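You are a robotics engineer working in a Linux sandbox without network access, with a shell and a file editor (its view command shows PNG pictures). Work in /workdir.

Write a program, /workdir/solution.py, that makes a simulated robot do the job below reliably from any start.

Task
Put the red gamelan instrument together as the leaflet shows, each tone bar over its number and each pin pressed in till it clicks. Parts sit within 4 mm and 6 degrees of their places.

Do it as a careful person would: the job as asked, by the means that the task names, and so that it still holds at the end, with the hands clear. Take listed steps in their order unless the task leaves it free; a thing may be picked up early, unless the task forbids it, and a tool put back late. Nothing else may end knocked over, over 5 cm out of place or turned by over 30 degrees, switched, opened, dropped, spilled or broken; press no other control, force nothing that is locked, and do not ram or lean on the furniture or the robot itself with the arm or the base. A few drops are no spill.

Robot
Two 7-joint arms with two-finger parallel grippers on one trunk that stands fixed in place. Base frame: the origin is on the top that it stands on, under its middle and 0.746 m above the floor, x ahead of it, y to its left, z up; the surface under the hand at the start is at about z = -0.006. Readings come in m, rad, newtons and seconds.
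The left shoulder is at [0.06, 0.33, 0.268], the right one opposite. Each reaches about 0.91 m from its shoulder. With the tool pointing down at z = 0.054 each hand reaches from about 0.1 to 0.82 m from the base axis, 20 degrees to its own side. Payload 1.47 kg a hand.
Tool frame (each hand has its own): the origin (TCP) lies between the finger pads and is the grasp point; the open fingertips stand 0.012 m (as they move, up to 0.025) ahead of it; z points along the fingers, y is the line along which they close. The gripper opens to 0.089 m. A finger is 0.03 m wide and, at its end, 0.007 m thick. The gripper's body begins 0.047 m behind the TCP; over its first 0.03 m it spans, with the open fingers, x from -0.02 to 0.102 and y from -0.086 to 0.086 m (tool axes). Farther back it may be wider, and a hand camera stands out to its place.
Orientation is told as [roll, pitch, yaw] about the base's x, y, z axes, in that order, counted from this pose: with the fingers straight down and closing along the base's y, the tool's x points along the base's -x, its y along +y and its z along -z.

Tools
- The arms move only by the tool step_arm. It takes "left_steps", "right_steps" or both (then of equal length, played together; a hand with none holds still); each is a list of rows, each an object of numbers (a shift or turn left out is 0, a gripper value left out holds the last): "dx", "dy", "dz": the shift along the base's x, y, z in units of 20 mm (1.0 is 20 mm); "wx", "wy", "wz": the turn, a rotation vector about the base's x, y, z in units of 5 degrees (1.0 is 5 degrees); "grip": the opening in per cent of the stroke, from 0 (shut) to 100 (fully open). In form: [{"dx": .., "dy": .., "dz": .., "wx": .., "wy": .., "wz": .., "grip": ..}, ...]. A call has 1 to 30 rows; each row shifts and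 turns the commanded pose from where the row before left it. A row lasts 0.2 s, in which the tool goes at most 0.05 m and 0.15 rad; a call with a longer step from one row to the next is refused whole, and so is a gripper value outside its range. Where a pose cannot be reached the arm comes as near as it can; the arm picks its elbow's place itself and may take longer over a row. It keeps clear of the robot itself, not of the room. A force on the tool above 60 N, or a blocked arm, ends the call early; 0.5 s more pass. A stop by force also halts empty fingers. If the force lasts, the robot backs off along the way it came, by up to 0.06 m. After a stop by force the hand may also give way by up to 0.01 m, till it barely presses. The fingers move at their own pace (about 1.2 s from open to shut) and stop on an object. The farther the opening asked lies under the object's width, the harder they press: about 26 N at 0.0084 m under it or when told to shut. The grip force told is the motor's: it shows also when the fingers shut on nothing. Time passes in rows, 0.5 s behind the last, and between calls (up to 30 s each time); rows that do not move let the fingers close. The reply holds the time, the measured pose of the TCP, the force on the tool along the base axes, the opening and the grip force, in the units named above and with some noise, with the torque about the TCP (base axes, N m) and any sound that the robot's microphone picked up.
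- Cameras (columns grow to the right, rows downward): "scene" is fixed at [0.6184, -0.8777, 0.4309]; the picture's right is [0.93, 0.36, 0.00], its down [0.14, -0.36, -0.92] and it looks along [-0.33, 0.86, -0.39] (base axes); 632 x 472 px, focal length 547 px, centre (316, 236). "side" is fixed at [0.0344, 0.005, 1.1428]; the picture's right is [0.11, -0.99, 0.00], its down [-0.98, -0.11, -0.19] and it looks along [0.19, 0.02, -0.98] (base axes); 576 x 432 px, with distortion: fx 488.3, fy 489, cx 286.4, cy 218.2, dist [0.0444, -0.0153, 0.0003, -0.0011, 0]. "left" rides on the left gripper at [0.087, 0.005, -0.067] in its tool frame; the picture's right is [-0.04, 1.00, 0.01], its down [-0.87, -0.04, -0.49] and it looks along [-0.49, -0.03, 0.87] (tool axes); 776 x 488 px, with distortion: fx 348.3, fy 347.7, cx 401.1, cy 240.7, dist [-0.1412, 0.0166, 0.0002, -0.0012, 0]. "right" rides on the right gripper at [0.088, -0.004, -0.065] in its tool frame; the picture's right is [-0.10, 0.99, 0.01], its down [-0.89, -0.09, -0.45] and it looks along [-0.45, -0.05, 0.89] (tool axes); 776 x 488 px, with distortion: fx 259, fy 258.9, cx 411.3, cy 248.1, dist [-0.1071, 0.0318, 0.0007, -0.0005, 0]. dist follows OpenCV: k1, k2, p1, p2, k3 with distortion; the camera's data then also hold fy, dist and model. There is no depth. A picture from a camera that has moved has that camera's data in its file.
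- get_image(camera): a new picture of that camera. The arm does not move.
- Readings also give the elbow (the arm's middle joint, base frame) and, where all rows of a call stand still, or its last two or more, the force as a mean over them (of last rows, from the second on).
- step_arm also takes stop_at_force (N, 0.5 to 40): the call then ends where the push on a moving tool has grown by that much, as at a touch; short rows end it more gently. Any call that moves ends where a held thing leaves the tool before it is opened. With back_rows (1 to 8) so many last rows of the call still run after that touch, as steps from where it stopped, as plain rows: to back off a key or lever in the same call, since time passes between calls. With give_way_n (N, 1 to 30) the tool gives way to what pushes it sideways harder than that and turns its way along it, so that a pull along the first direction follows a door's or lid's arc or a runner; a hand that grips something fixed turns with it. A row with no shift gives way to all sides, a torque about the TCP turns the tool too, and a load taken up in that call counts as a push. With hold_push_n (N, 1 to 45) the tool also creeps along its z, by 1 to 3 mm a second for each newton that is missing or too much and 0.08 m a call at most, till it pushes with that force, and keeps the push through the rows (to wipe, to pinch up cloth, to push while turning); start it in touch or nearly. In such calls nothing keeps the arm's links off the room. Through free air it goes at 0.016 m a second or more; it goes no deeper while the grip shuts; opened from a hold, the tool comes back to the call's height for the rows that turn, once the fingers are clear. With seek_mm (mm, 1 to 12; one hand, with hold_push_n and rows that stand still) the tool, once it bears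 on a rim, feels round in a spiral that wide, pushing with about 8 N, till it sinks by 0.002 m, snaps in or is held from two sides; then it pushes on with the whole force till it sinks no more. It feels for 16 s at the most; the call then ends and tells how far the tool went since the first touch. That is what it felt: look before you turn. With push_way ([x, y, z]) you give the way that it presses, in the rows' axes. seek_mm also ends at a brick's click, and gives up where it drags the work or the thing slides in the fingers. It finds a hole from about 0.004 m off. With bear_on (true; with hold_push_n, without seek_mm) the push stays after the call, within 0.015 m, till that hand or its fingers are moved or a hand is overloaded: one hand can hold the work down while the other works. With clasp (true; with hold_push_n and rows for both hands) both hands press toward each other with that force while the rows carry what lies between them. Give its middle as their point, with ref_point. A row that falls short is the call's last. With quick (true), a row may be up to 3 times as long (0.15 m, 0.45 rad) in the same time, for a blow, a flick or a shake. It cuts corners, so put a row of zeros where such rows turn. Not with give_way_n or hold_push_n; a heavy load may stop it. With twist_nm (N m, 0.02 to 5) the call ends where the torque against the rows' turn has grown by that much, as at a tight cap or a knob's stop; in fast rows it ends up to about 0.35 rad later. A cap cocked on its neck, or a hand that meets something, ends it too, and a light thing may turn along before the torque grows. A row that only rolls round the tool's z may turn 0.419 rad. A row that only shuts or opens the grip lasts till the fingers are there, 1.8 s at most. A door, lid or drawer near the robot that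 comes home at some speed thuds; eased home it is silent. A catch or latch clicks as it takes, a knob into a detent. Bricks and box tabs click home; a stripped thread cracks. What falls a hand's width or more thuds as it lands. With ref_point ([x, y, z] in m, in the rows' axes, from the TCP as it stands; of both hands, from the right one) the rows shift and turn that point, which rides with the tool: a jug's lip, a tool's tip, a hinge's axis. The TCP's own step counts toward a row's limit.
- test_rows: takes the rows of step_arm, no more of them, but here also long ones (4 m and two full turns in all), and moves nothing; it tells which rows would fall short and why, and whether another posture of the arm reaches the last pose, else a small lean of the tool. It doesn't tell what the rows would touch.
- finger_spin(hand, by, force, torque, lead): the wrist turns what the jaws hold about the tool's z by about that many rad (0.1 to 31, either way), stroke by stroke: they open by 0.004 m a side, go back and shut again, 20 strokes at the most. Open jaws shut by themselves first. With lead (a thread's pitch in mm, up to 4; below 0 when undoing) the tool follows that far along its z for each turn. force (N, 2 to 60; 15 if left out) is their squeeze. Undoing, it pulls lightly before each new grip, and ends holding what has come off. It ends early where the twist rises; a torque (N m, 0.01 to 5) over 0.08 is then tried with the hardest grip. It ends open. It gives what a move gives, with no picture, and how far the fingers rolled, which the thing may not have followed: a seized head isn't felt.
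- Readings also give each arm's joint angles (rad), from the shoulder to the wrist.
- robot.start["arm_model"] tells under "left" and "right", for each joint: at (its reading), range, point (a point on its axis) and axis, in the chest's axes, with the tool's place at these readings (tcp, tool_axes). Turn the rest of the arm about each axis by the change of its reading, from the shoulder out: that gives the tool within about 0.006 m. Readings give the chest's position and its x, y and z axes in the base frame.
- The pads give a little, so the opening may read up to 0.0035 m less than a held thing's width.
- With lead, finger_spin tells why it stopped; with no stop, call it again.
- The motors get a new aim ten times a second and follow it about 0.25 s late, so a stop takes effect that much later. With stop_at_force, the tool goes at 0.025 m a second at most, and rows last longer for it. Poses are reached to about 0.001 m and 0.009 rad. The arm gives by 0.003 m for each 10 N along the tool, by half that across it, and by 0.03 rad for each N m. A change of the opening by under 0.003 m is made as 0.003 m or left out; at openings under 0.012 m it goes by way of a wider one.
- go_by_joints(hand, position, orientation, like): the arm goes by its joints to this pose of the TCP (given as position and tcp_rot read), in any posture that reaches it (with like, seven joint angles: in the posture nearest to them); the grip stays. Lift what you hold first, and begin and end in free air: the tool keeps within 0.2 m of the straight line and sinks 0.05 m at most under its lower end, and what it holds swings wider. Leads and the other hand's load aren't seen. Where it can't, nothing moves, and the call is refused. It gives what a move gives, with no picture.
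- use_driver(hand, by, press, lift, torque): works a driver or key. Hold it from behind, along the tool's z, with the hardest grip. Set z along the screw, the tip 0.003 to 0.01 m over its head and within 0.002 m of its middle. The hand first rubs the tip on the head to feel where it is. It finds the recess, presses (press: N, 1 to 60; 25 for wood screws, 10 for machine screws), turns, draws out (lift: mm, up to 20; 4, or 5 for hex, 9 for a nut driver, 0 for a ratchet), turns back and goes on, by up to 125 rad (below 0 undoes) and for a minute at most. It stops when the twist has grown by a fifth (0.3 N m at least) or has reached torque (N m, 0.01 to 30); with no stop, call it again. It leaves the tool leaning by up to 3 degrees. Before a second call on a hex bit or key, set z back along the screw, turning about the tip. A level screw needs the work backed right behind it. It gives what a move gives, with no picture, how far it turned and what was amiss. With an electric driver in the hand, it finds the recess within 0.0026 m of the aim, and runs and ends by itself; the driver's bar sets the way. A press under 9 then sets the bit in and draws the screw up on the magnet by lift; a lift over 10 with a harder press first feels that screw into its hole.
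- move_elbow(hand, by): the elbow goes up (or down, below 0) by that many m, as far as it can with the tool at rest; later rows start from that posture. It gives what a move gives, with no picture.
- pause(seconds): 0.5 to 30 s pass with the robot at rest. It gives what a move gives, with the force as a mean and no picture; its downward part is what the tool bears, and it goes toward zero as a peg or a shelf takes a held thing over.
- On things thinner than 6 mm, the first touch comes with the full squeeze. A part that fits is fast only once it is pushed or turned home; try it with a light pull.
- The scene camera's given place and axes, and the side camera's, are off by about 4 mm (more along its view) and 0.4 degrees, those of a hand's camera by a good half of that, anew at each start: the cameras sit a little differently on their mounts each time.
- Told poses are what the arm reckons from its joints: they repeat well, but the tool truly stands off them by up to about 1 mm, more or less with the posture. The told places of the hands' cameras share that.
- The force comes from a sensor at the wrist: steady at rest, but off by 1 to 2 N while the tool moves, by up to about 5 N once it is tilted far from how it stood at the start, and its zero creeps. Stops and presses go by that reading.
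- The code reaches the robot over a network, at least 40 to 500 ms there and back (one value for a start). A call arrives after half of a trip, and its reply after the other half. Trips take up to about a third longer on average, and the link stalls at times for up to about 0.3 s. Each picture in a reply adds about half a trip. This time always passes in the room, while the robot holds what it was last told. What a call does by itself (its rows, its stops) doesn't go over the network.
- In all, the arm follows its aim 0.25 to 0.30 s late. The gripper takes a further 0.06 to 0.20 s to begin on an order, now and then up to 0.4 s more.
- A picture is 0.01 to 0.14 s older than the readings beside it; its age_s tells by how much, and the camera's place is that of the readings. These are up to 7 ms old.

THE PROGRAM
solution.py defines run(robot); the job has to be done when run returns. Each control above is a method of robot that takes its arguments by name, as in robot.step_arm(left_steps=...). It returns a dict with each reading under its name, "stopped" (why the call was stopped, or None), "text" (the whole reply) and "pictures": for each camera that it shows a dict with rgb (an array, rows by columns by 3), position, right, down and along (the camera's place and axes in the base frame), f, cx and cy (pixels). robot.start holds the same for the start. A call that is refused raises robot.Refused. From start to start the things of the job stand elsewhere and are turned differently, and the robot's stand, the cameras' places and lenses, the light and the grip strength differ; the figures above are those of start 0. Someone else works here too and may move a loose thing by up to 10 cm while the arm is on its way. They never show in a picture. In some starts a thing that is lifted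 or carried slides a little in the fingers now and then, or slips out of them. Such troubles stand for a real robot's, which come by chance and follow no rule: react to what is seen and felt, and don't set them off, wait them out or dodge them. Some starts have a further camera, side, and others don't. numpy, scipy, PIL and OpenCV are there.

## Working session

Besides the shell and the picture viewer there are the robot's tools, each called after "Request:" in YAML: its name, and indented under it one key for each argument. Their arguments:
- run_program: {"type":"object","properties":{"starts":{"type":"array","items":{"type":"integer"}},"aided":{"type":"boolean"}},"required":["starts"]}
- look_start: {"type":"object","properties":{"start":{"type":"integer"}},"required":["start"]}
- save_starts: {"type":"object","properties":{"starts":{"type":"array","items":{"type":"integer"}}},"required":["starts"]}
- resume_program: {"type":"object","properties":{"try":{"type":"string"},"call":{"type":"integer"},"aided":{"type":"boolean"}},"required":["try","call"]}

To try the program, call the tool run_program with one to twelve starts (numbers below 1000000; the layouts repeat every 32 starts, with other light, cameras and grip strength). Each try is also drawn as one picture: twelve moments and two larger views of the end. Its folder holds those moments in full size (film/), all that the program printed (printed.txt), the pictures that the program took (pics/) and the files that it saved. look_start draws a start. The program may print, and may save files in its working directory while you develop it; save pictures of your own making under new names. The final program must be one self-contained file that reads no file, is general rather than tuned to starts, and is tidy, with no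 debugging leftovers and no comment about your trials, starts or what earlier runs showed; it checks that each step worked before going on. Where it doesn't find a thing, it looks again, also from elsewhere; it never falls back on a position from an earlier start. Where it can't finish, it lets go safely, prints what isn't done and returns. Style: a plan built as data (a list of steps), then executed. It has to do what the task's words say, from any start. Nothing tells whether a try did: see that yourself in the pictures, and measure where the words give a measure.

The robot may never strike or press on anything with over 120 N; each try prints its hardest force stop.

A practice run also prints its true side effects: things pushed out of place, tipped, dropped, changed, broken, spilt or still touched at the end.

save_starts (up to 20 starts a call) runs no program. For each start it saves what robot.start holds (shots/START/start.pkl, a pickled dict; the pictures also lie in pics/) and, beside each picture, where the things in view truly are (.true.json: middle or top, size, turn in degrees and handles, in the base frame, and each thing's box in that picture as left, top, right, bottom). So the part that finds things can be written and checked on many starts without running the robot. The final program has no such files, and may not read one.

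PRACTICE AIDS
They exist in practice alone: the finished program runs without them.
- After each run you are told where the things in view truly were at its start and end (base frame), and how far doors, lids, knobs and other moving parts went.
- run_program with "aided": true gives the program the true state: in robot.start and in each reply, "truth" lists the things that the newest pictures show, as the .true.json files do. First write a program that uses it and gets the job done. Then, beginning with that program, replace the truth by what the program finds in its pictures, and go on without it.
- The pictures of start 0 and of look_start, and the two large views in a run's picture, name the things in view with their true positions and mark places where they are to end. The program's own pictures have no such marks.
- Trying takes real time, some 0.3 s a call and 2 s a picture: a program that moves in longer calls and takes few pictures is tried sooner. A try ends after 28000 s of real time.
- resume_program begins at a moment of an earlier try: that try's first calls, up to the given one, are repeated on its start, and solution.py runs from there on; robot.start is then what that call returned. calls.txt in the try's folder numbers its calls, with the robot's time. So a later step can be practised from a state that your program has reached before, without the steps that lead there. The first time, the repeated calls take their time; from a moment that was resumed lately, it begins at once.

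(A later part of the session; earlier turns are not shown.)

```bash
cd /workdir && cat src/00_geometry.py src/10_arm.py src/20_view.py
```

```text
"""Puts the red gamelan instrument together: seven tone bars, their pins, two scrolls and the mallet.

The leaflet's steps are built as a list (build_plan) and then executed one by one (Job.execute).
Parts are found by fitting their shapes to the pictures. Each step is checked, by sight or by the pin's
click, before the next one begins, and is tried again if it did not work.
"""

import itertools
from collections import Counter, namedtuple
from contextlib import suppress

import cv2
import numpy as np
from scipy import ndimage
from scipy.spatial import ConvexHull, KDTree
from scipy.spatial.transform import Rotation

MM, DEGREE, FAR = 0.001, np.pi / 180, 9.0
HANDS = ("left", "right")
OTHER = {"left": "right", "right": "left"}
EX, EY, EZ = np.eye(3)


class Setback(Exception):
    """A step did not work out; it may be tried again. This uses up so many of its attempts."""
    attempts = 1


class Missing(Setback):
    """A part was not found anywhere on the table."""
    attempts = 4


class Slip(Setback):
    """A part has left the hand that held it."""


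class NoWay(Setback):
    """An arm cannot get to where it was to go."""


# --------------------------------------------------------------------------
# Geometry. Poses are 4 x 4 matrices; all helpers take stacks of them, too.
# --------------------------------------------------------------------------

def norm(v):
    return np.linalg.norm(v, axis=-1)


def unit(v):
    v = np.asarray(v, float)
    return v / np.maximum(norm(v), 1e-12)[..., None]


def pose(rot=np.eye(3), at=(0, 0, 0)):
    rot, at = np.asarray(rot), np.asarray(at)
    out = np.zeros(np.broadcast_shapes(rot.shape[:-2], at.shape[:-1]) + (4, 4))
    out[..., :3, :3], out[..., :3, 3], out[..., 3, 3] = rot, at, 1
    return out


def inv(frames):
    return np.linalg.inv(frames)


def carry(frames, points):
    """Points given in the frames, told in the frames' parent."""
    return np.asarray(points) @ np.swapaxes(frames[..., :3, :3], -1, -2) + (
        frames[..., None, :3, 3] if np.ndim(points) > 1 else frames[..., :3, 3])


def shifted(frames, by):
    return pose(at=by) @ frames


def turn(axis, angle):
    """Rotation matrices about unit axes."""
    k = np.cross(np.eye(3), np.asarray(axis, float)[..., None, :])
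    angle = np.asarray(angle, float)[..., None, None]
    return np.eye(3) + np.sin(angle) * k + (1 - np.cos(angle)) * k @ k


def axes(z, x):
    """Rotation matrices with the given z axis and an x axis as near as can be to x."""
    z = unit(z)
    y = unit(np.cross(z, x))
    return np.stack(np.broadcast_arrays(np.cross(y, z), y, z), -1)


def nudge(twist):
    """The pose that shifts by twist[:3] and turns by the rotation vector twist[3:6]."""
    return pose(turn(unit(twist[..., 3:6]), norm(twist[..., 3:6])), twist[..., :3])


def twist_between(start, goal):
    """The shift and the rotation vector, in the room's axes, that take one pose to another."""
    return np.r_[goal[:3, 3] - start[:3, 3], Rotation.from_matrix(goal[:3, :3] @ start[:3, :3].T).as_rotvec()]


def heading(angle):
    return np.stack([np.cos(angle), np.sin(angle), np.zeros_like(angle)], -1)


def angle_between(a, b):
    trace = np.sum(a[..., :3, :3] * b[..., :3, :3], axis=(-1, -2))
    return np.arccos(np.clip((trace - 1) / 2, -1, 1))


def combos(*values):
    """All combinations of the values, as one array for each argument."""
    return [g.ravel() for g in np.meshgrid(*values, indexing="ij")]


def around(count):
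    return np.arange(count) * 2 * np.pi / count


def box(xs, ys, zs):
    return np.stack(combos(xs, ys, zs), 1).astype(float)


class Solid:
    """A convex body, given by points."""

    def __init__(self, points):
        hull = ConvexHull(points)
        self.corners = np.asarray(points)[hull.vertices]
        planes = np.unique(hull.equations.round(6), axis=0)
        self.normals, self.offsets = planes[:, :3], planes[:, 3]

    def distance(self, points):
        """A lower bound of the distance; below 0 inside."""
        return (points @ self.normals.T + self.offsets).max(-1)

    def hit(self, eye, rays):
        """How far each ray goes before it meets the body."""
        slope = rays @ self.normals.T
        cross = -(self.normals @ eye + self.offsets) / np.where(np.abs(slope) < 1e-9, 1e-9, slope)
        enter, leave = np.where(slope < 0, cross, 0).max(-1), np.where(slope >= 0, cross, FAR).min(-1)
        return np.where(np.maximum(enter, 0) < leave, enter, FAR)


# --------------------------------------------------------------------------
# The robot's body
# --------------------------------------------------------------------------

TOOL_DOWN = np.diag([-1.0, 1.0, -1.0])
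STROKE = 0.089
FINGER_HALF = 0.0155
STRAIGHT_WRIST = 0.3
MAST = np.array([[0.01, 0, z, 0.052] for z in (0.015, 0.05)] + [[x, 0, 0.1, 0.032] for x in (-0.07, -0.025, 0.02, 0.055)]
                + [[0.002 - 0.28 * h, 0, 0.13 + h, 0.028] for h in np.arange(0, 0.9, 0.04)])


def tip_reach(opening):
    """How far the fingertips stand ahead of the TCP; the fingers swing on 55 mm links."""
    return np.sqrt(0.055 ** 2 - (opening / 2 - 0.009) ** 2) - 0.0299


def hand_boxes(opening, margin):
    """Convex pieces of the fingers and the palm, in the tool frame."""
    half, tip, wide = opening / 2, tip_reach(opening), (-FINGER_HALF - margin, FINGER_HALF + margin)
    root = box(wide, (half - margin, half + 0.013 + 2 * margin), [tip - 0.04])
    finger = np.concatenate([root, box(wide, (half - margin, half + 0.008 + margin), [tip + margin])])
    link = np.concatenate([root, box(wide, (0, 0.06 + 0.6 * half + margin), (-0.042 - 0.3 * half, -0.075))])
    return [finger, link, finger * [1, -1, 1], link * [1, -1, 1], box((-0.027, 0.038), (-0.056, 0.056), (-0.044, -0.15))]


def hand_points(openings):
    """Points on the fingers, the palm and the camera for each opening, in the tool frame."""
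    half, tip = openings[:, None] / 2, tip_reach(openings)[:, None]
    out, back = np.array([(0, 0), (3, 0), (6, 0), (6, 7), (12, 13), (12, 21), (12, 30), (13, 39)]).T * MM
    share = np.linspace(0.2, 1, 5)
    y = np.c_[half + out, (1 - share) * (half + 0.013) + share * (0.058 + 0.68 * half)]
    z = np.c_[tip - back, (1 - share) * (tip - 0.039) + share * (-0.041 - 0.45 * half)]
    sides = [np.stack([np.full_like(y, x), side * y, z], -1) for x in np.linspace(-1, 1, 5) * FINGER_HALF for side in (1, -1)]
    palm = np.concatenate([box((-0.025, 0.005, 0.035), np.linspace(-0.053, 0.053, 5), [-0.046]),
                           box((0.075, 0.114), (-0.022, 0.022), [-0.066]), box([-0.058], (-0.018, 0.018), [-0.084])])
    return np.concatenate(sides + [np.broadcast_to(palm, (len(y),) + palm.shape)], 1)


def finger_clearance(points, openings):
    """How far the fingers and their links keep from points in the tool frame, and how far short they would land on them."""
    out, back = np.abs(points[..., 1]) - openings[:, None] / 2, tip_reach(openings)[:, None] - points[..., 2]
    thickness = np.interp(back, (0.007, 0.013), (0.006, 0.012)) + np.maximum(back - 0.039, 0) * (1.55 - 9 * openings[:, None])
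    beyond = np.stack([np.abs(points[..., 0]) - FINGER_HALF, np.maximum(-out, out - thickness), np.maximum(-back, back - 0.07)], -1)
    short = np.minimum(back - out * (out > 0.006), 0.014).max(-1, where=beyond.max(-1) < -MM, initial=0)
    return (norm(np.maximum(beyond, 0)) + np.minimum(beyond.max(-1), 0)).min(-1, initial=FAR), short


def hand_balls(opening):
    """Balls (x, y, z, radius) that cover the hand, in the tool frame; the first six are the fingers'."""
    half = opening / 2
    pairs = [(0, half + 0.005, tip_reach(opening) - 0.012, 0.019), (0, half + 0.018, -0.022, 0.023),
             (0, 0.042 + 0.66 * half, -0.052, 0.02), (0.005, 0.025, -0.075, 0.037), (0, 0.015, -0.125, 0.042)]
    single = [(0, 0, -0.18, 0.05), (-0.042, 0, -0.103, 0.027), (0.094, 0, -0.083, 0.025), (0.06, 0, -0.11, 0.018)]
    return np.array([(x, side * y, z, r) for x, y, z, r in pairs for side in (1, -1)] + single)


def place_balls(frames, balls):
    centres = carry(frames, balls[:, :3])
    return np.concatenate([centres, np.broadcast_to(balls[:, 3:], centres.shape[:-1] + (1,))], -1)


def ball_gap(a, b):
    """The least gap between two sets of balls."""
    a, b = a[..., :, None, :], b[..., None, :, :]
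    return (norm(a[..., :3] - b[..., :3]) - a[..., 3] - b[..., 3]).min((-1, -2))


class Arm:
    """Kinematics and bulk of one arm. Postures come in stacks of shape (n, 7)."""

    def __init__(self, name, start):
        model, chest = start["arm_model"][name], np.array(start["chest position"])
        self.at, self.range = np.array(model["at"]), np.array(model["range"])
        self.points, self.axes = np.array(model["point"]) + chest, unit(model["axis"])
        tool_axes = np.array(model["tool_axes"])
        self.tool = pose(axes(tool_axes[2], tool_axes[0]), np.array(model["tcp"]) + chest)
        self.sense = np.sign(self.axes[0, 2])
        self.shoulder = self.points[0]
        self.column = np.array([[*self.shoulder[:2], z, 0.056] for z in np.arange(0, 0.29, 0.04)])
        plate, flange = box((-0.077, 0.077), (-0.067, 0.067), (-0.03, 0.001)), circle(0.064, 16) + [0.014 * EZ, 0 * EZ]
        self.foot = [Solid(corners.reshape(-1, 3) + [*self.shoulder[:2], 0]) for corners in (plate, flange)]

    def chain(self, q):
        """The tool's pose, and each joint's point and axis."""
        link, points, joint_axes = np.tile(np.eye(4), (len(q), 1, 1)), [], []
        for point, axis, angle in zip(self.points, self.axes, (q - self.at).T):
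            points.append(carry(link, point))
            joint_axes.append(link[:, :3, :3] @ axis)
            rot = turn(axis, angle)
            link = link @ pose(rot, point - rot @ point)
        return link @ self.tool, np.stack(points, 1), np.stack(joint_axes, 1)

    def solve(self, goals, seed=None):
        """Elbow-up postures for the tool poses, and which of them are good."""
        if seed is None:
            wrist = carry(goals, -0.25 * EZ) - self.shoulder
            q = np.tile([0, -0.1, 0, 2.0, 0, 1.1, 0], (len(goals), 1)).astype(float)
            q[:, 0] = self.sense * np.arctan2(wrist[:, 1], wrist[:, 0])
        else:
            q = np.array(np.broadcast_to(seed, (len(goals), 7)))
        moving, todo = [0, 1, 3, 4, 5], np.arange(len(q))
        for _ in range(30):
            tool, points, joint_axes = self.chain(q[todo])
            tcp, z = tool[:, None, :3, 3], tool[:, None, :3, 2]
            error = np.concatenate([goals[todo, :3, 3] - tcp[:, 0], 0.3 * (goals[todo, :3, 2] - z[:, 0])], 1)
            jac = np.concatenate([np.cross(joint_axes, tcp - points), 0.3 * np.cross(joint_axes, z)], 2)[:, moving]
            step = np.linalg.solve(jac @ jac.transpose(0, 2, 1) + 1e-4 * np.eye(5), jac @ error[..., None])[..., 0]
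            q[np.ix_(todo, moving)] += step / np.maximum(1, np.abs(step).max(1, keepdims=True) / 0.35)
            q[:, :6] = np.clip(q[:, :6], self.range[:6, 0] + 0.03, self.range[:6, 1] - 0.03)
            todo = todo[norm(error) > 2e-4]
            if not len(todo):
                break
        tool, _, joint_axes = self.chain(q)
        have, want = tool[:, :3, 0], goals[:, :3, 0]
        q[:, 6] += np.arctan2(np.sum(np.cross(have, want) * joint_axes[:, 6], 1), np.sum(have * want, 1))
        if seed is None:
            q[:, 6] = (q[:, 6] + np.pi) % (2 * np.pi) - np.pi
        good = (np.abs(q[:, 6]) < self.range[6, 1] - 0.12) & (q[:, 3] > 0.55)
        good &= (np.abs(q[:, 5]) > STRAIGHT_WRIST) | (np.abs(q[:, 4]) < 0.2)
        good[todo] = False
        return q, good

    def outreach(self, q):
        """How far the wrist stands out from the first joint's axis; near that axis, a pose leaves the posture open."""
        return np.sum((self.chain(q)[1][:, 4] - self.shoulder) * heading(self.sense * q[:, 0]), 1)

    def link_balls(self, q):
        """Balls that cover the links; the first five are the upper arm's. The two arms are mirror images."""
        _, p, a = self.chain(q)
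        a = self.sense * a
        upper, fore = p[:, 2] - p[:, 1], a[:, 4]
        balls = [(p[:, 1] + 0.06 * a[:, 1], 0.06), (p[:, 1] + 0.2 * upper + 0.065 * a[:, 1], 0.055),
                 (p[:, 1] + 0.4 * upper + 0.03 * a[:, 1], 0.075), (p[:, 1] + 0.62 * upper, 0.055),
                 (p[:, 1] + 0.82 * upper - 0.015 * a[:, 3], 0.055), (p[:, 3], 0.06), (p[:, 3] - 0.06 * a[:, 3], 0.055),
                 (p[:, 4] - 0.26 * fore - 0.04 * a[:, 3], 0.065), (p[:, 4] - 0.18 * fore, 0.05),
                 (p[:, 4] - 0.1 * fore - 0.02 * a[:, 5], 0.06), (p[:, 4], 0.055), (p[:, 4] - 0.045 * a[:, 5], 0.05),
                 (p[:, 6] - 0.09 * a[:, 6], 0.055)]
        return np.stack([np.c_[centre, np.full(len(q), radius)] for centre, radius in balls], 1)


# --------------------------------------------------------------------------
# Pictures, and fitting shapes to them
# --------------------------------------------------------------------------

RED, GREEN, BLUE = np.eye(3)
HAZE = 12


def pick(image, pixels):
    """The image's values at the pixels, interpolated."""
    flat = pixels.reshape(-1, 2).astype(np.float32)
    padded = np.resize(flat, (len(flat) // 512 + 1, 512, 2))
    values = cv2.remap(image, padded, None, cv2.INTER_LINEAR, borderMode=cv2.BORDER_REPLICATE)
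    return values.reshape((-1,) + image.shape[2:])[:len(flat)].reshape(pixels.shape[:-1] + image.shape[2:])


class View:
    """A picture with its camera, and how far it sees before a known solid or ball is in the way."""

    def __init__(self, camera, picture, solids, balls):
        self.camera = camera
        self.log = np.log(cv2.GaussianBlur(picture["rgb"].astype(np.float32), (0, 0), 0.6) + HAZE)
        self.size = np.array(self.log.shape[1::-1])
        self.frame = pose(axes(picture["along"], picture["right"]), picture["position"])
        self.focal = np.array([picture["f"], picture.get("fy", picture["f"])])
        self.centre = np.array([picture["cx"], picture["cy"]])
        self.lens = picture.get("dist", np.zeros(5))
        r2 = np.arange(0, 6, 0.02)
        self.rim = r2[np.cumprod(1 + 3 * self.lens[0] * r2 + 5 * self.lens[1] * r2 ** 2 > 0.25) > 0][-1]
        self.fan = self.rays(np.stack(np.meshgrid(*(np.arange(1.5, n + 4, 4) for n in self.size)), -1))
        along = self.fan @ (balls[:, :3] - self.eye).T
        chord = along ** 2 - norm(balls[:, :3] - self.eye) ** 2 + balls[:, 3] ** 2
        self.depth = np.where((chord > 0) & (along > 0), along - np.sqrt(np.abs(chord)), FAR).min(-1)
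        self.block(solids)

    def correct(self, fix, gains):
        self.frame, self.fan = self.frame @ fix, self.fan @ (self.frame @ fix @ inv(self.frame))[:3, :3].T
        self.log = np.log((np.exp(self.log) - HAZE) * np.float32(gains) + HAZE)

    def block(self, solids):
        for solid in solids:
            self.depth = np.minimum(self.depth, solid.hit(self.eye, self.fan))

    @property
    def eye(self):
        return self.frame[:3, 3]

    def bend(self, xy):
        k1, k2, p1, p2, k3 = self.lens
        x, y = xy[..., 0], xy[..., 1]
        r2 = x * x + y * y
        gain = 1 + r2 * (k1 + r2 * (k2 + r2 * k3)) + 2 * (p1 * y + p2 * x)
        return np.stack([x * gain + p2 * r2, y * gain + p1 * r2], -1)

    def project(self, points):
        local = (points - self.eye) @ self.frame[:3, :3]
        xy = local[..., :2] / np.maximum(local[..., 2:], 1e-4)
        inside = (xy * xy).sum(-1, keepdims=True) < self.rim
        return np.where(inside, self.bend(xy * inside) * self.focal + self.centre, -1e3)

    def rays(self, pixels):
        xy = want = (np.asarray(pixels) - self.centre) / self.focal
        for _ in range(20):
            xy = np.clip(xy + want - self.bend(xy), -2.5, 2.5)
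        return unit(xy @ self.frame[:3, :2].T + self.frame[:3, 2])

    def at_height(self, pixels, z):
        rays = self.rays(pixels)
        return self.eye + rays * ((z - self.eye[2]) / np.minimum(rays[..., 2], -1e-3))[..., None]

    def sees(self, points, pixels=None):
        pixels = self.project(points) if pixels is None else pixels
        within = np.clip(pixels, 4, self.size - 5)
        cells = within.astype(int) // 4
        return (within == pixels).all(-1) & (norm(points - self.eye) < self.depth[cells[..., 1], cells[..., 0]] + 0.008)

    def colour(self, points):
        return pick(self.log, self.project(points))


def outline(corners, step, closed=True):
    """Short segments (n, 2, 3) along a polygon in the plane z = 0; its inside lies to their left."""
    corners = np.c_[np.asarray(corners, float), np.zeros(len(corners))]
    segments = []
    for a, b in zip(corners, np.roll(corners, -1, 0)[:len(corners) - (not closed)]):
        points = np.linspace(a, b, max(round(norm(b - a) / step), 1) + 1)
        segments.append(np.stack([points[:-1], points[1:]], 1))
    return np.concatenate(segments)


def rectangle(half_x, half_y, step):
    return outline([(-half_x, -half_y), (half_x, -half_y), (half_x, half_y), (-half_x, half_y)], step)


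def circle(radius, count):
    return outline(radius / np.cos(np.pi / count) * heading(around(count))[:, :2], 1.0)


def find_edges(view, segments, tints, reach):
    """For each segment: the nearest clear edge within reach (pixels), its normal and a weight.

    A segment's tint is the mix of colours that is higher inside.
    """
    ends = view.project(segments)
    normal = unit(ends[:, 1] - ends[:, 0])[:, ::-1] * [-1, 1]
    steps = np.arange(-reach - 1.5, reach + 1.6, 0.5)
    profile = np.sqrt(np.exp(pick(view.log, ends.mean(1)[:, None] + steps[:, None] * normal[:, None])) + 8)
    change = profile[:, :-4] - profile[:, 4:]
    agrees = (unit(change / profile[:, 2:-2]) * unit(tints)[:, None]).sum(-1)
    strength = norm(change) * np.clip(0.15 + agrees, 0, 0.7)
    before, at, after = strength[:, :-2], strength[:, 1:-1], strength[:, 2:]
    peaks = at * (at >= before) * (at > after)
    best = np.arange(len(at)), np.argmax(peaks * np.exp(-0.7 * (steps[3:-3] / reach) ** 2), 1)
    offset = steps[3:-3][best[1]] + 0.25 * (after - before)[best] / np.maximum((2 * at - before - after)[best], 1e-6)
    weight = np.clip(peaks[best] - 0.2, 0, 1) * view.sees(segments.mean(1))
    return ends.mean(1) + (offset * (weight > 0))[:, None] * normal, normal, weight


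def fit_edges(views, model, tints, spread, reaches):
    """Fits model(params, view), which gives segments, to the pictures' edges.

    The params start at zero and are expected within spread. Returns them, and the share of the
    segments in sight that lie on an edge.
    """
    spread = np.asarray(spread, float)
    params = np.zeros(len(spread))
    for reach in reaches:
        misses, slopes, weights = [], [], []
        for view in views:
            edges, normal, weight = find_edges(view, model(params, view), tints, reach)
            guesses = [params, *(params + np.diag(1e-3 * spread))]
            pixels = view.project(np.array([model(guess, view).mean(1) for guess in guesses]))
            miss = ((edges - pixels) * normal).sum(-1)
            misses.append(miss[0])
            slopes.append((miss[0] - miss[1:]).T * 1e3)
            weights.append(weight * (np.abs(miss[0] - miss[1:]).max(0) < 0.5))
        miss, slope, weight = (np.concatenate(v) for v in (misses, slopes, weights))
        step = np.zeros(len(spread))
        for width in np.geomspace(reach, 0.2 * reach + 0.1, 6):
            weighted = slope.T * weight / (1 + ((miss - slope @ step) / width) ** 2) ** 2
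            step = np.linalg.solve(weighted @ slope + np.eye(len(step)), weighted @ miss - params / spread)
        params = params + step * spread
    in_sight = sum(view.sees(model(params, view).mean(1)).sum() for view in views)
    return params, np.sum((weight > 0.1) & (np.abs(miss - slope @ step) < 1)) / max(in_sight, 8)
```

```bash
cd /workdir && cat src/90_job.py
```

```text
# --------------------------------------------------------------------------
# The job
# --------------------------------------------------------------------------

Step = namedtuple("Step", "task kind seat entry engaged push pinned", defaults=[None])
LIGHT_TOUCH, TOUCH, FIRM_PUSH, ATTEMPTS = 4.0, 6.0, 53.0, 12
PECKS = np.array([(0, 0), (0, 0), (3, 0), (-3, 0), (1.5, 2.7), (-1.5, -2.7), (-1.5, 2.7), (1.5, -2.7), (6, 0), (-6, 0), (9, 0), (-9, 0)]) * MM


def build_plan(scale):
    """The leaflet's steps.

    A seat is told in the trough's frame. A part enters at entry above it, is led in with the force push,
    and may be let go once it is lower than engaged. A pin goes through the bar of the step pinned, and is
    then pressed till it clicks.
    """
    bars = []
    bars += [Bar(scale, index, bars) for index in range(7)]
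    pin, scroll, mallet = Pin(scale), Scroll(scale), Mallet(scale)
    laying = [Step(f"lay {bar.name} over its number", bar, pose(at=(x, 0, 0.008)), 0.019, 0.004, 4) for bar, x in zip(bars, BAR_X)]
    pinning = [Step(f"press in the pin of {step.kind.name}", pin, pose(UPRIGHT, (x, -y, 0.022)), 0.032, PIN_ENGAGED, 8, step)
               for step, x, y in zip(laying, BAR_X, BAR_HOLE_Y)]
    return [*laying, *pinning,
            Step("fit the left scroll", scroll, pose(UPRIGHT, -MORTISE_X * EX), 0.022, 0.007, 10),
            Step("fit the right scroll", scroll, HALF_TURN @ pose(UPRIGHT, -MORTISE_X * EX), 0.022, 0.007, 10),
            Step("lay the mallet in its cradles", mallet, pose(turn(EZ, -np.pi / 2), (-0.008, -0.108, -0.0205)), 0.014, 0.009, 4)]


class Job:
    def __init__(self, robot):
        self.room = Room()
        self.body = Body(robot, self.room)
        self.stock = Stock(self.body, self.room)
        self.planner = Planner(self.body, self.room, self.stock)
        self.attitudes, self.attempts, self.begun = dict.fromkeys(HANDS, TOOL_DOWN), Counter(), set()

    def creep(self, hand, goal, force=TOUCH, speed=0.025):
        """Moves toward the goal till the hand feels that force; returns how far short it stays."""
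        self.body.glide(hand, goal, speed, stop_at_force=force)
        return norm(self.body.tool(hand)[:3, 3] - goal[:3, 3])

    def measure_load(self, hand, view):
        """Finds how the load lies between the pads, along which it may have slid or turned."""
        load, tool = self.body.loads[hand], self.body.tool(hand)
        shape, pads = load.kind.shape, tool @ pose(at=0.018 * EZ)
        x, z, pitch = combos(np.arange(-12, 13, 2) * MM, np.arange(-6, 11, 2) * MM, np.arange(-32, 33, 4) * DEGREE)
        slips = pose(turn(EY, pitch), np.c_[x, 0 * x, z]) @ inv(pads) @ tool @ load.frame
        doubts = 0.3 * np.tanh(norm(np.c_[2 * x, z, 0.04 * pitch]) / 0.01)
        held = slips[np.argmax(shape.match([view], pads @ slips, 0.002) - doubts)]
        twist, share = fit_edges([view], lambda twist, _: shape.edges(pads @ nudge(twist) @ held, view.eye), shape.paint.tint,
                                 (0.002, 0.0004, 0.002, 0.002, 0.02, 0.003), (8, 5, 3))
        if share < 0.3:
            raise Setback(f"the {load.kind.name} has turned in the fingers")
        load.frame = inv(tool) @ pads @ nudge(twist) @ held

    def take_hold(self, hand, part):
        """Notes the part as the hand's load; the pads have centred it and set it square."""
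        kind, tool = part.kind, self.body.tool(hand)
        held, pads = inv(tool) @ part.frame, pose(at=0.018 * EZ)
        across = unit(held[1, :3] * [1, 0, 1]) if kind.shape.is_round else np.round(held[1, :3])
        across = held[:3, :3] @ across
        if across[1] > 0.97:
            held = pads @ nudge(np.r_[0, 0, 0, np.cross(across, EY)]) @ inv(pads) @ held
        points = carry(held, kind.points)
        y = points[(np.abs(points[:, 0]) < FINGER_HALF) & (points[:, 2] < tip_reach(self.body.opening(hand))), 1]
        self.body.loads[hand] = Part(kind, shifted(held, -(y.min() + y.max()) / 2 * EY) if len(y) else held)

    def pick_up(self, part, way, clutter):
        body, hand, tool = self.body, way.hand, part.frame @ way.grasp["tool"]
        self.planner.misses.append(tool)
        body.travel(hand, way.postures)
        body.grip(hand, way.opening)
        if self.creep(hand, backed(tool, STANDOFF)) > 0.005:
            raise Setback(f"the hand met something above the {part.kind.name}")
        view = body.look(hand)
        sight = np.linspace(part.points[::5], view.eye, 30)
        in_sight = view.sees(sight[0]) & (clutter.distance(sight[2:]) > 0.003).all(0)
        if in_sight.mean() > 0.6 and not part.kind.shows(view, part.frame):
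            raise Setback(f"the {part.kind.name} is no longer where it was")
        if self.creep(hand, tool, LIGHT_TOUCH) > 0.004 or body.grip(hand, 0) < EMPTY:
            self.creep(hand, backed(body.tool(hand), STANDOFF), 20)
            raise Setback(f"the fingers did not get hold of the {part.kind.name}")
        self.stock.loose.remove(part)
        self.take_hold(hand, part)
        self.attitudes[hand] = tool[:3, :3]
        if self.creep(hand, shifted(body.tool(hand), 0.03 * EZ), 40) > 0.015:
            self.stock.loose.append(self.let_go(hand, -STANDOFF * tool[:3, 2]))
            raise Setback(f"the {part.kind.name} does not come free")
        body.rise(hand)
        self.planner.misses.pop()

    def let_go(self, hand, away):
        """Opens the fingers a little and draws them back by that shift; returns the part as it was left."""
        body = self.body
        load, tool, body.loads[hand] = body.loads[hand], body.tool(hand), None
        body.grip(hand, eased(body.opening(hand), 0.005))
        self.creep(hand, shifted(body.tool(hand), away), 20)
        return Part(load.kind, tool @ load.frame)

    def set_down(self, hand):
        """Lowers the load onto a free place on the table or, with none in reach, onto what is below it."""
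        body = self.body
        goal = self.planner.resting_place(hand, body.loads[hand], self.attitudes[hand])
        tool = goal.tool if goal.cost < NEVER else shifted(body.tool(hand), (goal.tool - body.tool(hand))[2, 3] * EZ)
        self.planner.rests.append(tool[:3, 3])
        if goal.cost < NEVER:
            body.travel(hand, goal.postures)
        if self.creep(hand, shifted(tool, 0.01 * EZ)) < 0.005:
            self.creep(hand, shifted(tool, -0.04 * EZ), 3, 0.01)
        self.stock.loose.append(self.let_go(hand, 0.03 * EZ))

    def hand_over(self, giver, seat):
        body, taker, load = self.body, OTHER[giver], self.body.loads[giver]
        cost, grasp, postures = self.planner.meeting(giver, load.kind, inv(load.frame), body.opening(giver), seat)
        if cost >= NEVER:
            raise Setback(f"the {load.kind.name} cannot be handed over as it is held")
        body.travel(giver, postures[giver][::-1])
        offered = body.tool(giver)
        body.rise(taker)
        body.grip(taker, eased(grasp["width"], 0.006))
        body.follow(taker, body.route(taker, postures[taker][0], True))
        if body.off_by(giver, offered) > 0.004:
            raise Setback(f"the {giver} hand does not keep still")
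        tool = body.tool(giver) @ load.frame @ grasp["tool"]
        body.move(taker, backed(tool, 0.03), 0.05)
        if self.creep(taker, tool, LIGHT_TOUCH) < 0.003:
            with suppress(Slip):
                body.grip(taker, 0)
        if abs(body.opening(taker) - grasp["width"]) > 0.005:
            body.grip(taker, eased(grasp["width"], 0.006))
            self.creep(taker, backed(body.tool(taker), STANDOFF), 20)
            raise Setback(f"the {taker} hand did not get hold of the {load.kind.name}")
        self.take_hold(taker, Part(load.kind, tool @ inv(grasp["tool"])))
        self.attitudes[taker] = TOOL_DOWN
        self.let_go(giver, -STANDOFF * body.tool(giver)[:3, 2])
        return taker

    def make_room(self, part, clutter):
        """Slides the pins' block back by a finger's breadth if it hems the part in; tells whether it did."""
        body, back, (hand, goal) = self.body, self.room.trough[:3, 1], self.planner.wedging(part, clutter)
        if goal.cost >= NEVER or self.attempts["make room"] >= 3:
            return False
        self.attempts["make room"] += 1
        body.travel(hand, goal.postures)
        body.grip(hand, 0)
        if self.creep(hand, backed(goal.tool, STANDOFF)) < 0.005 and self.creep(hand, goal.tool, LIGHT_TOUCH) < 0.004:
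            self.creep(hand, shifted(goal.tool, 0.026 * back), TOUCH, 0.01)
            self.creep(hand, shifted(body.tool(hand), -0.004 * back))
        self.creep(hand, backed(body.tool(hand), STANDOFF), 20)
        return True

    def lift(self, kind, seat, reluctance):
        """Picks up a part of this kind, for the seat or, with none, to shift it; returns the way it was taken.

        If another kind of part lies over it, that one is picked up instead, to be shifted.
        """
        parts, views = self.stock.seek(kind, reluctance)
        clutters = {part: Clutter(self.room, part, views) for part in parts}
        ways = {part: self.planner.choose(part, seat, clutter) for part, clutter in clutters.items()}
        part, way = min(ways.items(), key=lambda option: option[1].cost)
        if seat is not None and way.cost + 3 * self.planner.missed(part) > kind.shift_cost + 6:
            for other in self.stock.believed:
                if other.kind not in kind.family and KDTree(other.points[:, :2]).query(part.points[:, :2])[0].min() < 0.012:
                    return self.lift(other.kind, None, lambda rival: 10 * norm(rival.centre - other.centre))
            if self.make_room(part, clutters[part]):
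                return self.lift(kind, seat, reluctance)
        if way.cost >= NEVER:
            self.planner.misses.append(part.frame)
            raise Setback(f"the fingers cannot get at the {kind.name}")
        self.pick_up(part, way, clutters[part])
        return way

    def fetch(self, kind, seat):
        """Gets a part of this kind into a hand, held ready for the seat; returns the hand."""
        def reluctance(part):
            hemmed_in = self.room.fixtures[1].distance(part.centre) < LANE
            return 0.3 * (self.planner.missed(part) + hemmed_in - norm(part.centre - seat[:3, 3])) + part.vague - (part.score == HANDLED)

        for _ in range(4):
            way = self.lift(kind, seat, reluctance)
            if way.grasp["use"] != SHIFT:
                return way.hand if way.grasp["use"] == FIT else self.hand_over(way.hand, seat)
            self.set_down(way.hand)
        raise Setback(f"no {kind.name} could be fetched")

    def hole_offset(self, laying, view):
        """How far the hole of a bar that is to be pinned lies off its socket."""
        bar, seat = laying.kind, self.room.place(laying.seat)
        seen = bar.seen_near([view], seat)
        return np.zeros(3) if seen is None else carry(seen - seat, -bar.hole_y * EY) * [1, 1, 0]

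    def seen_seat(self, seat, view):
        """The seat as the view shows it, which has to be about where it was."""
        seen = self.room.trough_drift([view]) @ seat
        if norm(seen[:3, 3] - seat[:3, 3]) > 0.005:
            raise Setback("the trough has moved")
        return seen

    def lead_in(self, hand, step, bottom):
        """Pushes a load that has entered on, each time from where the hand has given way to; returns how far short it stays."""
        mark, engaged = step.entry * self.room.scale - 0.002, step.engaged * self.room.scale
        while engaged <= (short := self.body.tool(hand)[2, 3] - bottom) < mark:
            self.creep(hand, shifted(self.body.tool(hand), -(short + 0.005) * EZ), step.push, 0.012)
            mark = short - MM
        return short

    def insert(self, hand, step):
        """Lowers the load into its seat, feeling round if it is blocked; a pin draws its bar into line on the way."""
        body, room, load = self.body, self.room, self.body.loads[hand]
        goal = self.planner.landing(hand, load.kind, inv(load.frame), body.opening(hand), room.place(step.seat))
        if goal.cost >= NEVER:
            raise Setback(f"the {load.kind.name} cannot be fitted as it is held")
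        seat, entry = goal.tool @ load.frame, step.entry * room.scale * EZ
        body.travel(hand, goal.postures)
        for peck in PECKS:
            first = step.task not in self.begun
            self.begun.add(step.task)
            self.creep(hand, shifted(seat @ inv(load.frame), entry + 0.018 * EZ))
            view, aim = body.look(hand), seat
            view.block([Solid(carry(body.tool(hand), load.corners))])
            if isinstance(load.kind, Bar):
                self.measure_load(hand, view)
                aim = self.seen_seat(seat, view)
            elif first:
                self.seen_seat(seat, view)
            tool = aim @ inv(load.frame)
            tool = shifted(tool, unit(tool[:3, :2] @ peck * [1, 1, 0]) * norm(peck))
            stops = [entry + 0.005 * EZ, entry - 0.008 * EZ]
            if step.pinned:
                stops = [*(stops + self.hole_offset(step.pinned, view)), entry - 0.009 * EZ]
            for stop in stops:
                if body.glide(hand, shifted(tool, stop), 0.012, stop_at_force=LIGHT_TOUCH):
                    break
            short = self.lead_in(hand, step, tool[2, 3])
            if short < step.engaged * room.scale:
                return
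            body.move(hand, shifted(body.tool(hand), entry + (0.012 - min(short, entry[2])) * EZ), 0.04)
        raise Setback(f"the {load.kind.name} does not go in")

    def go_over(self, step):
        """Brings an empty hand over the step's seat; returns the hand."""
        options = [(goal.cost, hand, goal.postures) for hand in HANDS
                   for _, goal in self.planner.fittings(hand, step.kind, self.room.place(step.seat))]
        if not options:
            raise NoWay("neither hand gets over the place")
        _, hand, postures = cheapest(options)
        self.body.travel(hand, postures)
        return hand

    def press(self, hand, step):
        """Presses a pin home with the shut fingertips, in small steps that make up for the arm's giving way."""
        body, pin = self.body, Part(step.kind, self.room.place(step.seat))
        top = pose(body.tool(hand)[:3, :3], [*pin.frame[:2, 3], pin.points[:, 2].max()])
        home = backed(top, tip_reach(0) - carry(inv(top), pin.points)[:, 2].min())
        body.grip(hand, 0)
        self.creep(hand, shifted(home, 0.024 * EZ))
        self.creep(hand, shifted(home, -0.008 * EZ), 3, 0.008)
        pushed = np.zeros(6)
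        for _ in range(30):
            miss, force = twist_between(body.tool(hand), home), body.force(hand)
            play = 0.005 if "snap" in body.heard else 0.0025 if force[2] > FIRM_PUSH else 0
            if play or not -0.022 < miss[2] < 0.004:
                break
            push = np.r_[0.9 * miss[:2] + 0.0003 * force[:2], -0.003 if force[2] < FIRM_PUSH - 6 else -0.0015, 0.9 * miss[3:]]
            pushed += push
            if body.step(hand, push, 0.008):
                pushed[:] = 0
        body.step(hand, np.r_[0.012 * EZ, 0, 0, 0] - pushed, 0.06)
        if abs(miss[2]) >= play:
            raise Setback("the pin did not click home")

    def tick_off(self, step):
        self.room.fitted[step.task], self.planner.rests, self.body.heard = step, [], ""
        self.stock.loose = [part for part in self.stock.loose
                            if part.kind is not step.kind or norm(part.centre - self.room.seated[-1].centre) > 0.025]

    def review(self, steps):
        """Looks again at steps that are done; a part that has left its place has to be fitted anew."""
        for step in steps:
            del self.room.fitted[step.task]
            self.stock.loose.append(Part(step.kind, self.room.place(step.seat)))
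            if not self.stock.inspect(step):
                raise Setback(f"the {step.kind.name} has left its place")
            self.tick_off(step)

    def carry_out(self, step):
        """Does one step; if an earlier try got to the seat, it first looks at what that try has left."""
        body, room, stock = self.body, self.room, self.stock
        again = step.task in self.begun
        self.planner.allow_for(step.kind, room.place(step.seat))
        if again and stock.inspect(step):
            if step.pinned:
                self.press(self.go_over(step), step)
        else:
            if again and step.pinned:
                self.review([step.pinned])
            hand = self.fetch(step.kind, room.place(step.seat))
            self.insert(hand, step)
            stock.loose.append(self.let_go(hand, -0.035 * body.tool(hand)[:3, 2]))
            if step.pinned:
                self.press(hand, step)
            body.rise(hand)
            if not (step.pinned or (isinstance(step.kind, Bar) and stock.sits(step, [body.look(hand)])) or stock.inspect(step)):
                raise Setback(f"the {step.kind.name} is not seen in its place")
        self.tick_off(step)

    def recover(self):
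        """Empties the hands and lifts them clear; what has slipped out is expected below."""
        body = self.body
        for hand, load in body.loads.items():
            body.loads[hand] = None
            if load and body.grip(hand, 0) < EMPTY:
                frame = body.tool(hand) @ load.frame
                self.stock.loose.append(Part(load.kind, shifted(frame, (self.room.table_z + 0.02 - frame[2, 3]) * EZ)))
            elif load:
                body.loads[hand] = load
                self.set_down(hand)
            body.rise(hand)

    def withdraw(self):
        for hand in HANDS:
            self.body.park(hand)

    def attempt(self, task, action, *arguments):
        """Tries the action once, starting with empty hands; tells whether it worked.

        A reckoning that fails for want of data is a setback like any other.
        """
        try:
            self.recover()
            action(*arguments)
        except (Setback, ValueError, IndexError) as setback:
            print(f"Trying to {task}: {setback}")
            self.attempts[task] += getattr(setback, "attempts", Setback.attempts)
            return False
        return True

    def persist(self, task, action):
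        return any(self.attempt(task, action) for _ in range(ATTEMPTS))

    def execute(self, plan):
        """Takes the steps in their order, as far as it gets, and at last looks again at the parts that no pin holds."""
        unpinned, finished = [step for step in plan if isinstance(step.kind, (Scroll, Mallet))], False
        while not finished:
            to_do = [(step.task, self.carry_out, step) for step in plan if step.task not in self.room.fitted]
            to_do.append(("check the finished instrument", self.review, unpinned))
            if self.attempts[to_do[0][0]] >= ATTEMPTS:
                break
            finished = self.attempt(*to_do[0]) and len(to_do) == 1
        if not self.persist("take the hands away", self.withdraw):
            print("Not done: take the hands away")
        print("The instrument is complete." if finished else "Not done: " + "; ".join(task for task, *_ in to_do))


def run(robot):
    job = Job(robot)
    if not job.persist("measure the room", job.stock.measure_room):
        print("Not done: the trough was not found, so nothing is fitted.")
        return
    plan = build_plan(job.room.scale)
    for kind, count in Counter(step.kind.family[0] for step in plan).items():
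        job.stock.take_stock(kind, job.stock.overviews, 3 + 3 * count)
    job.execute(plan)
```

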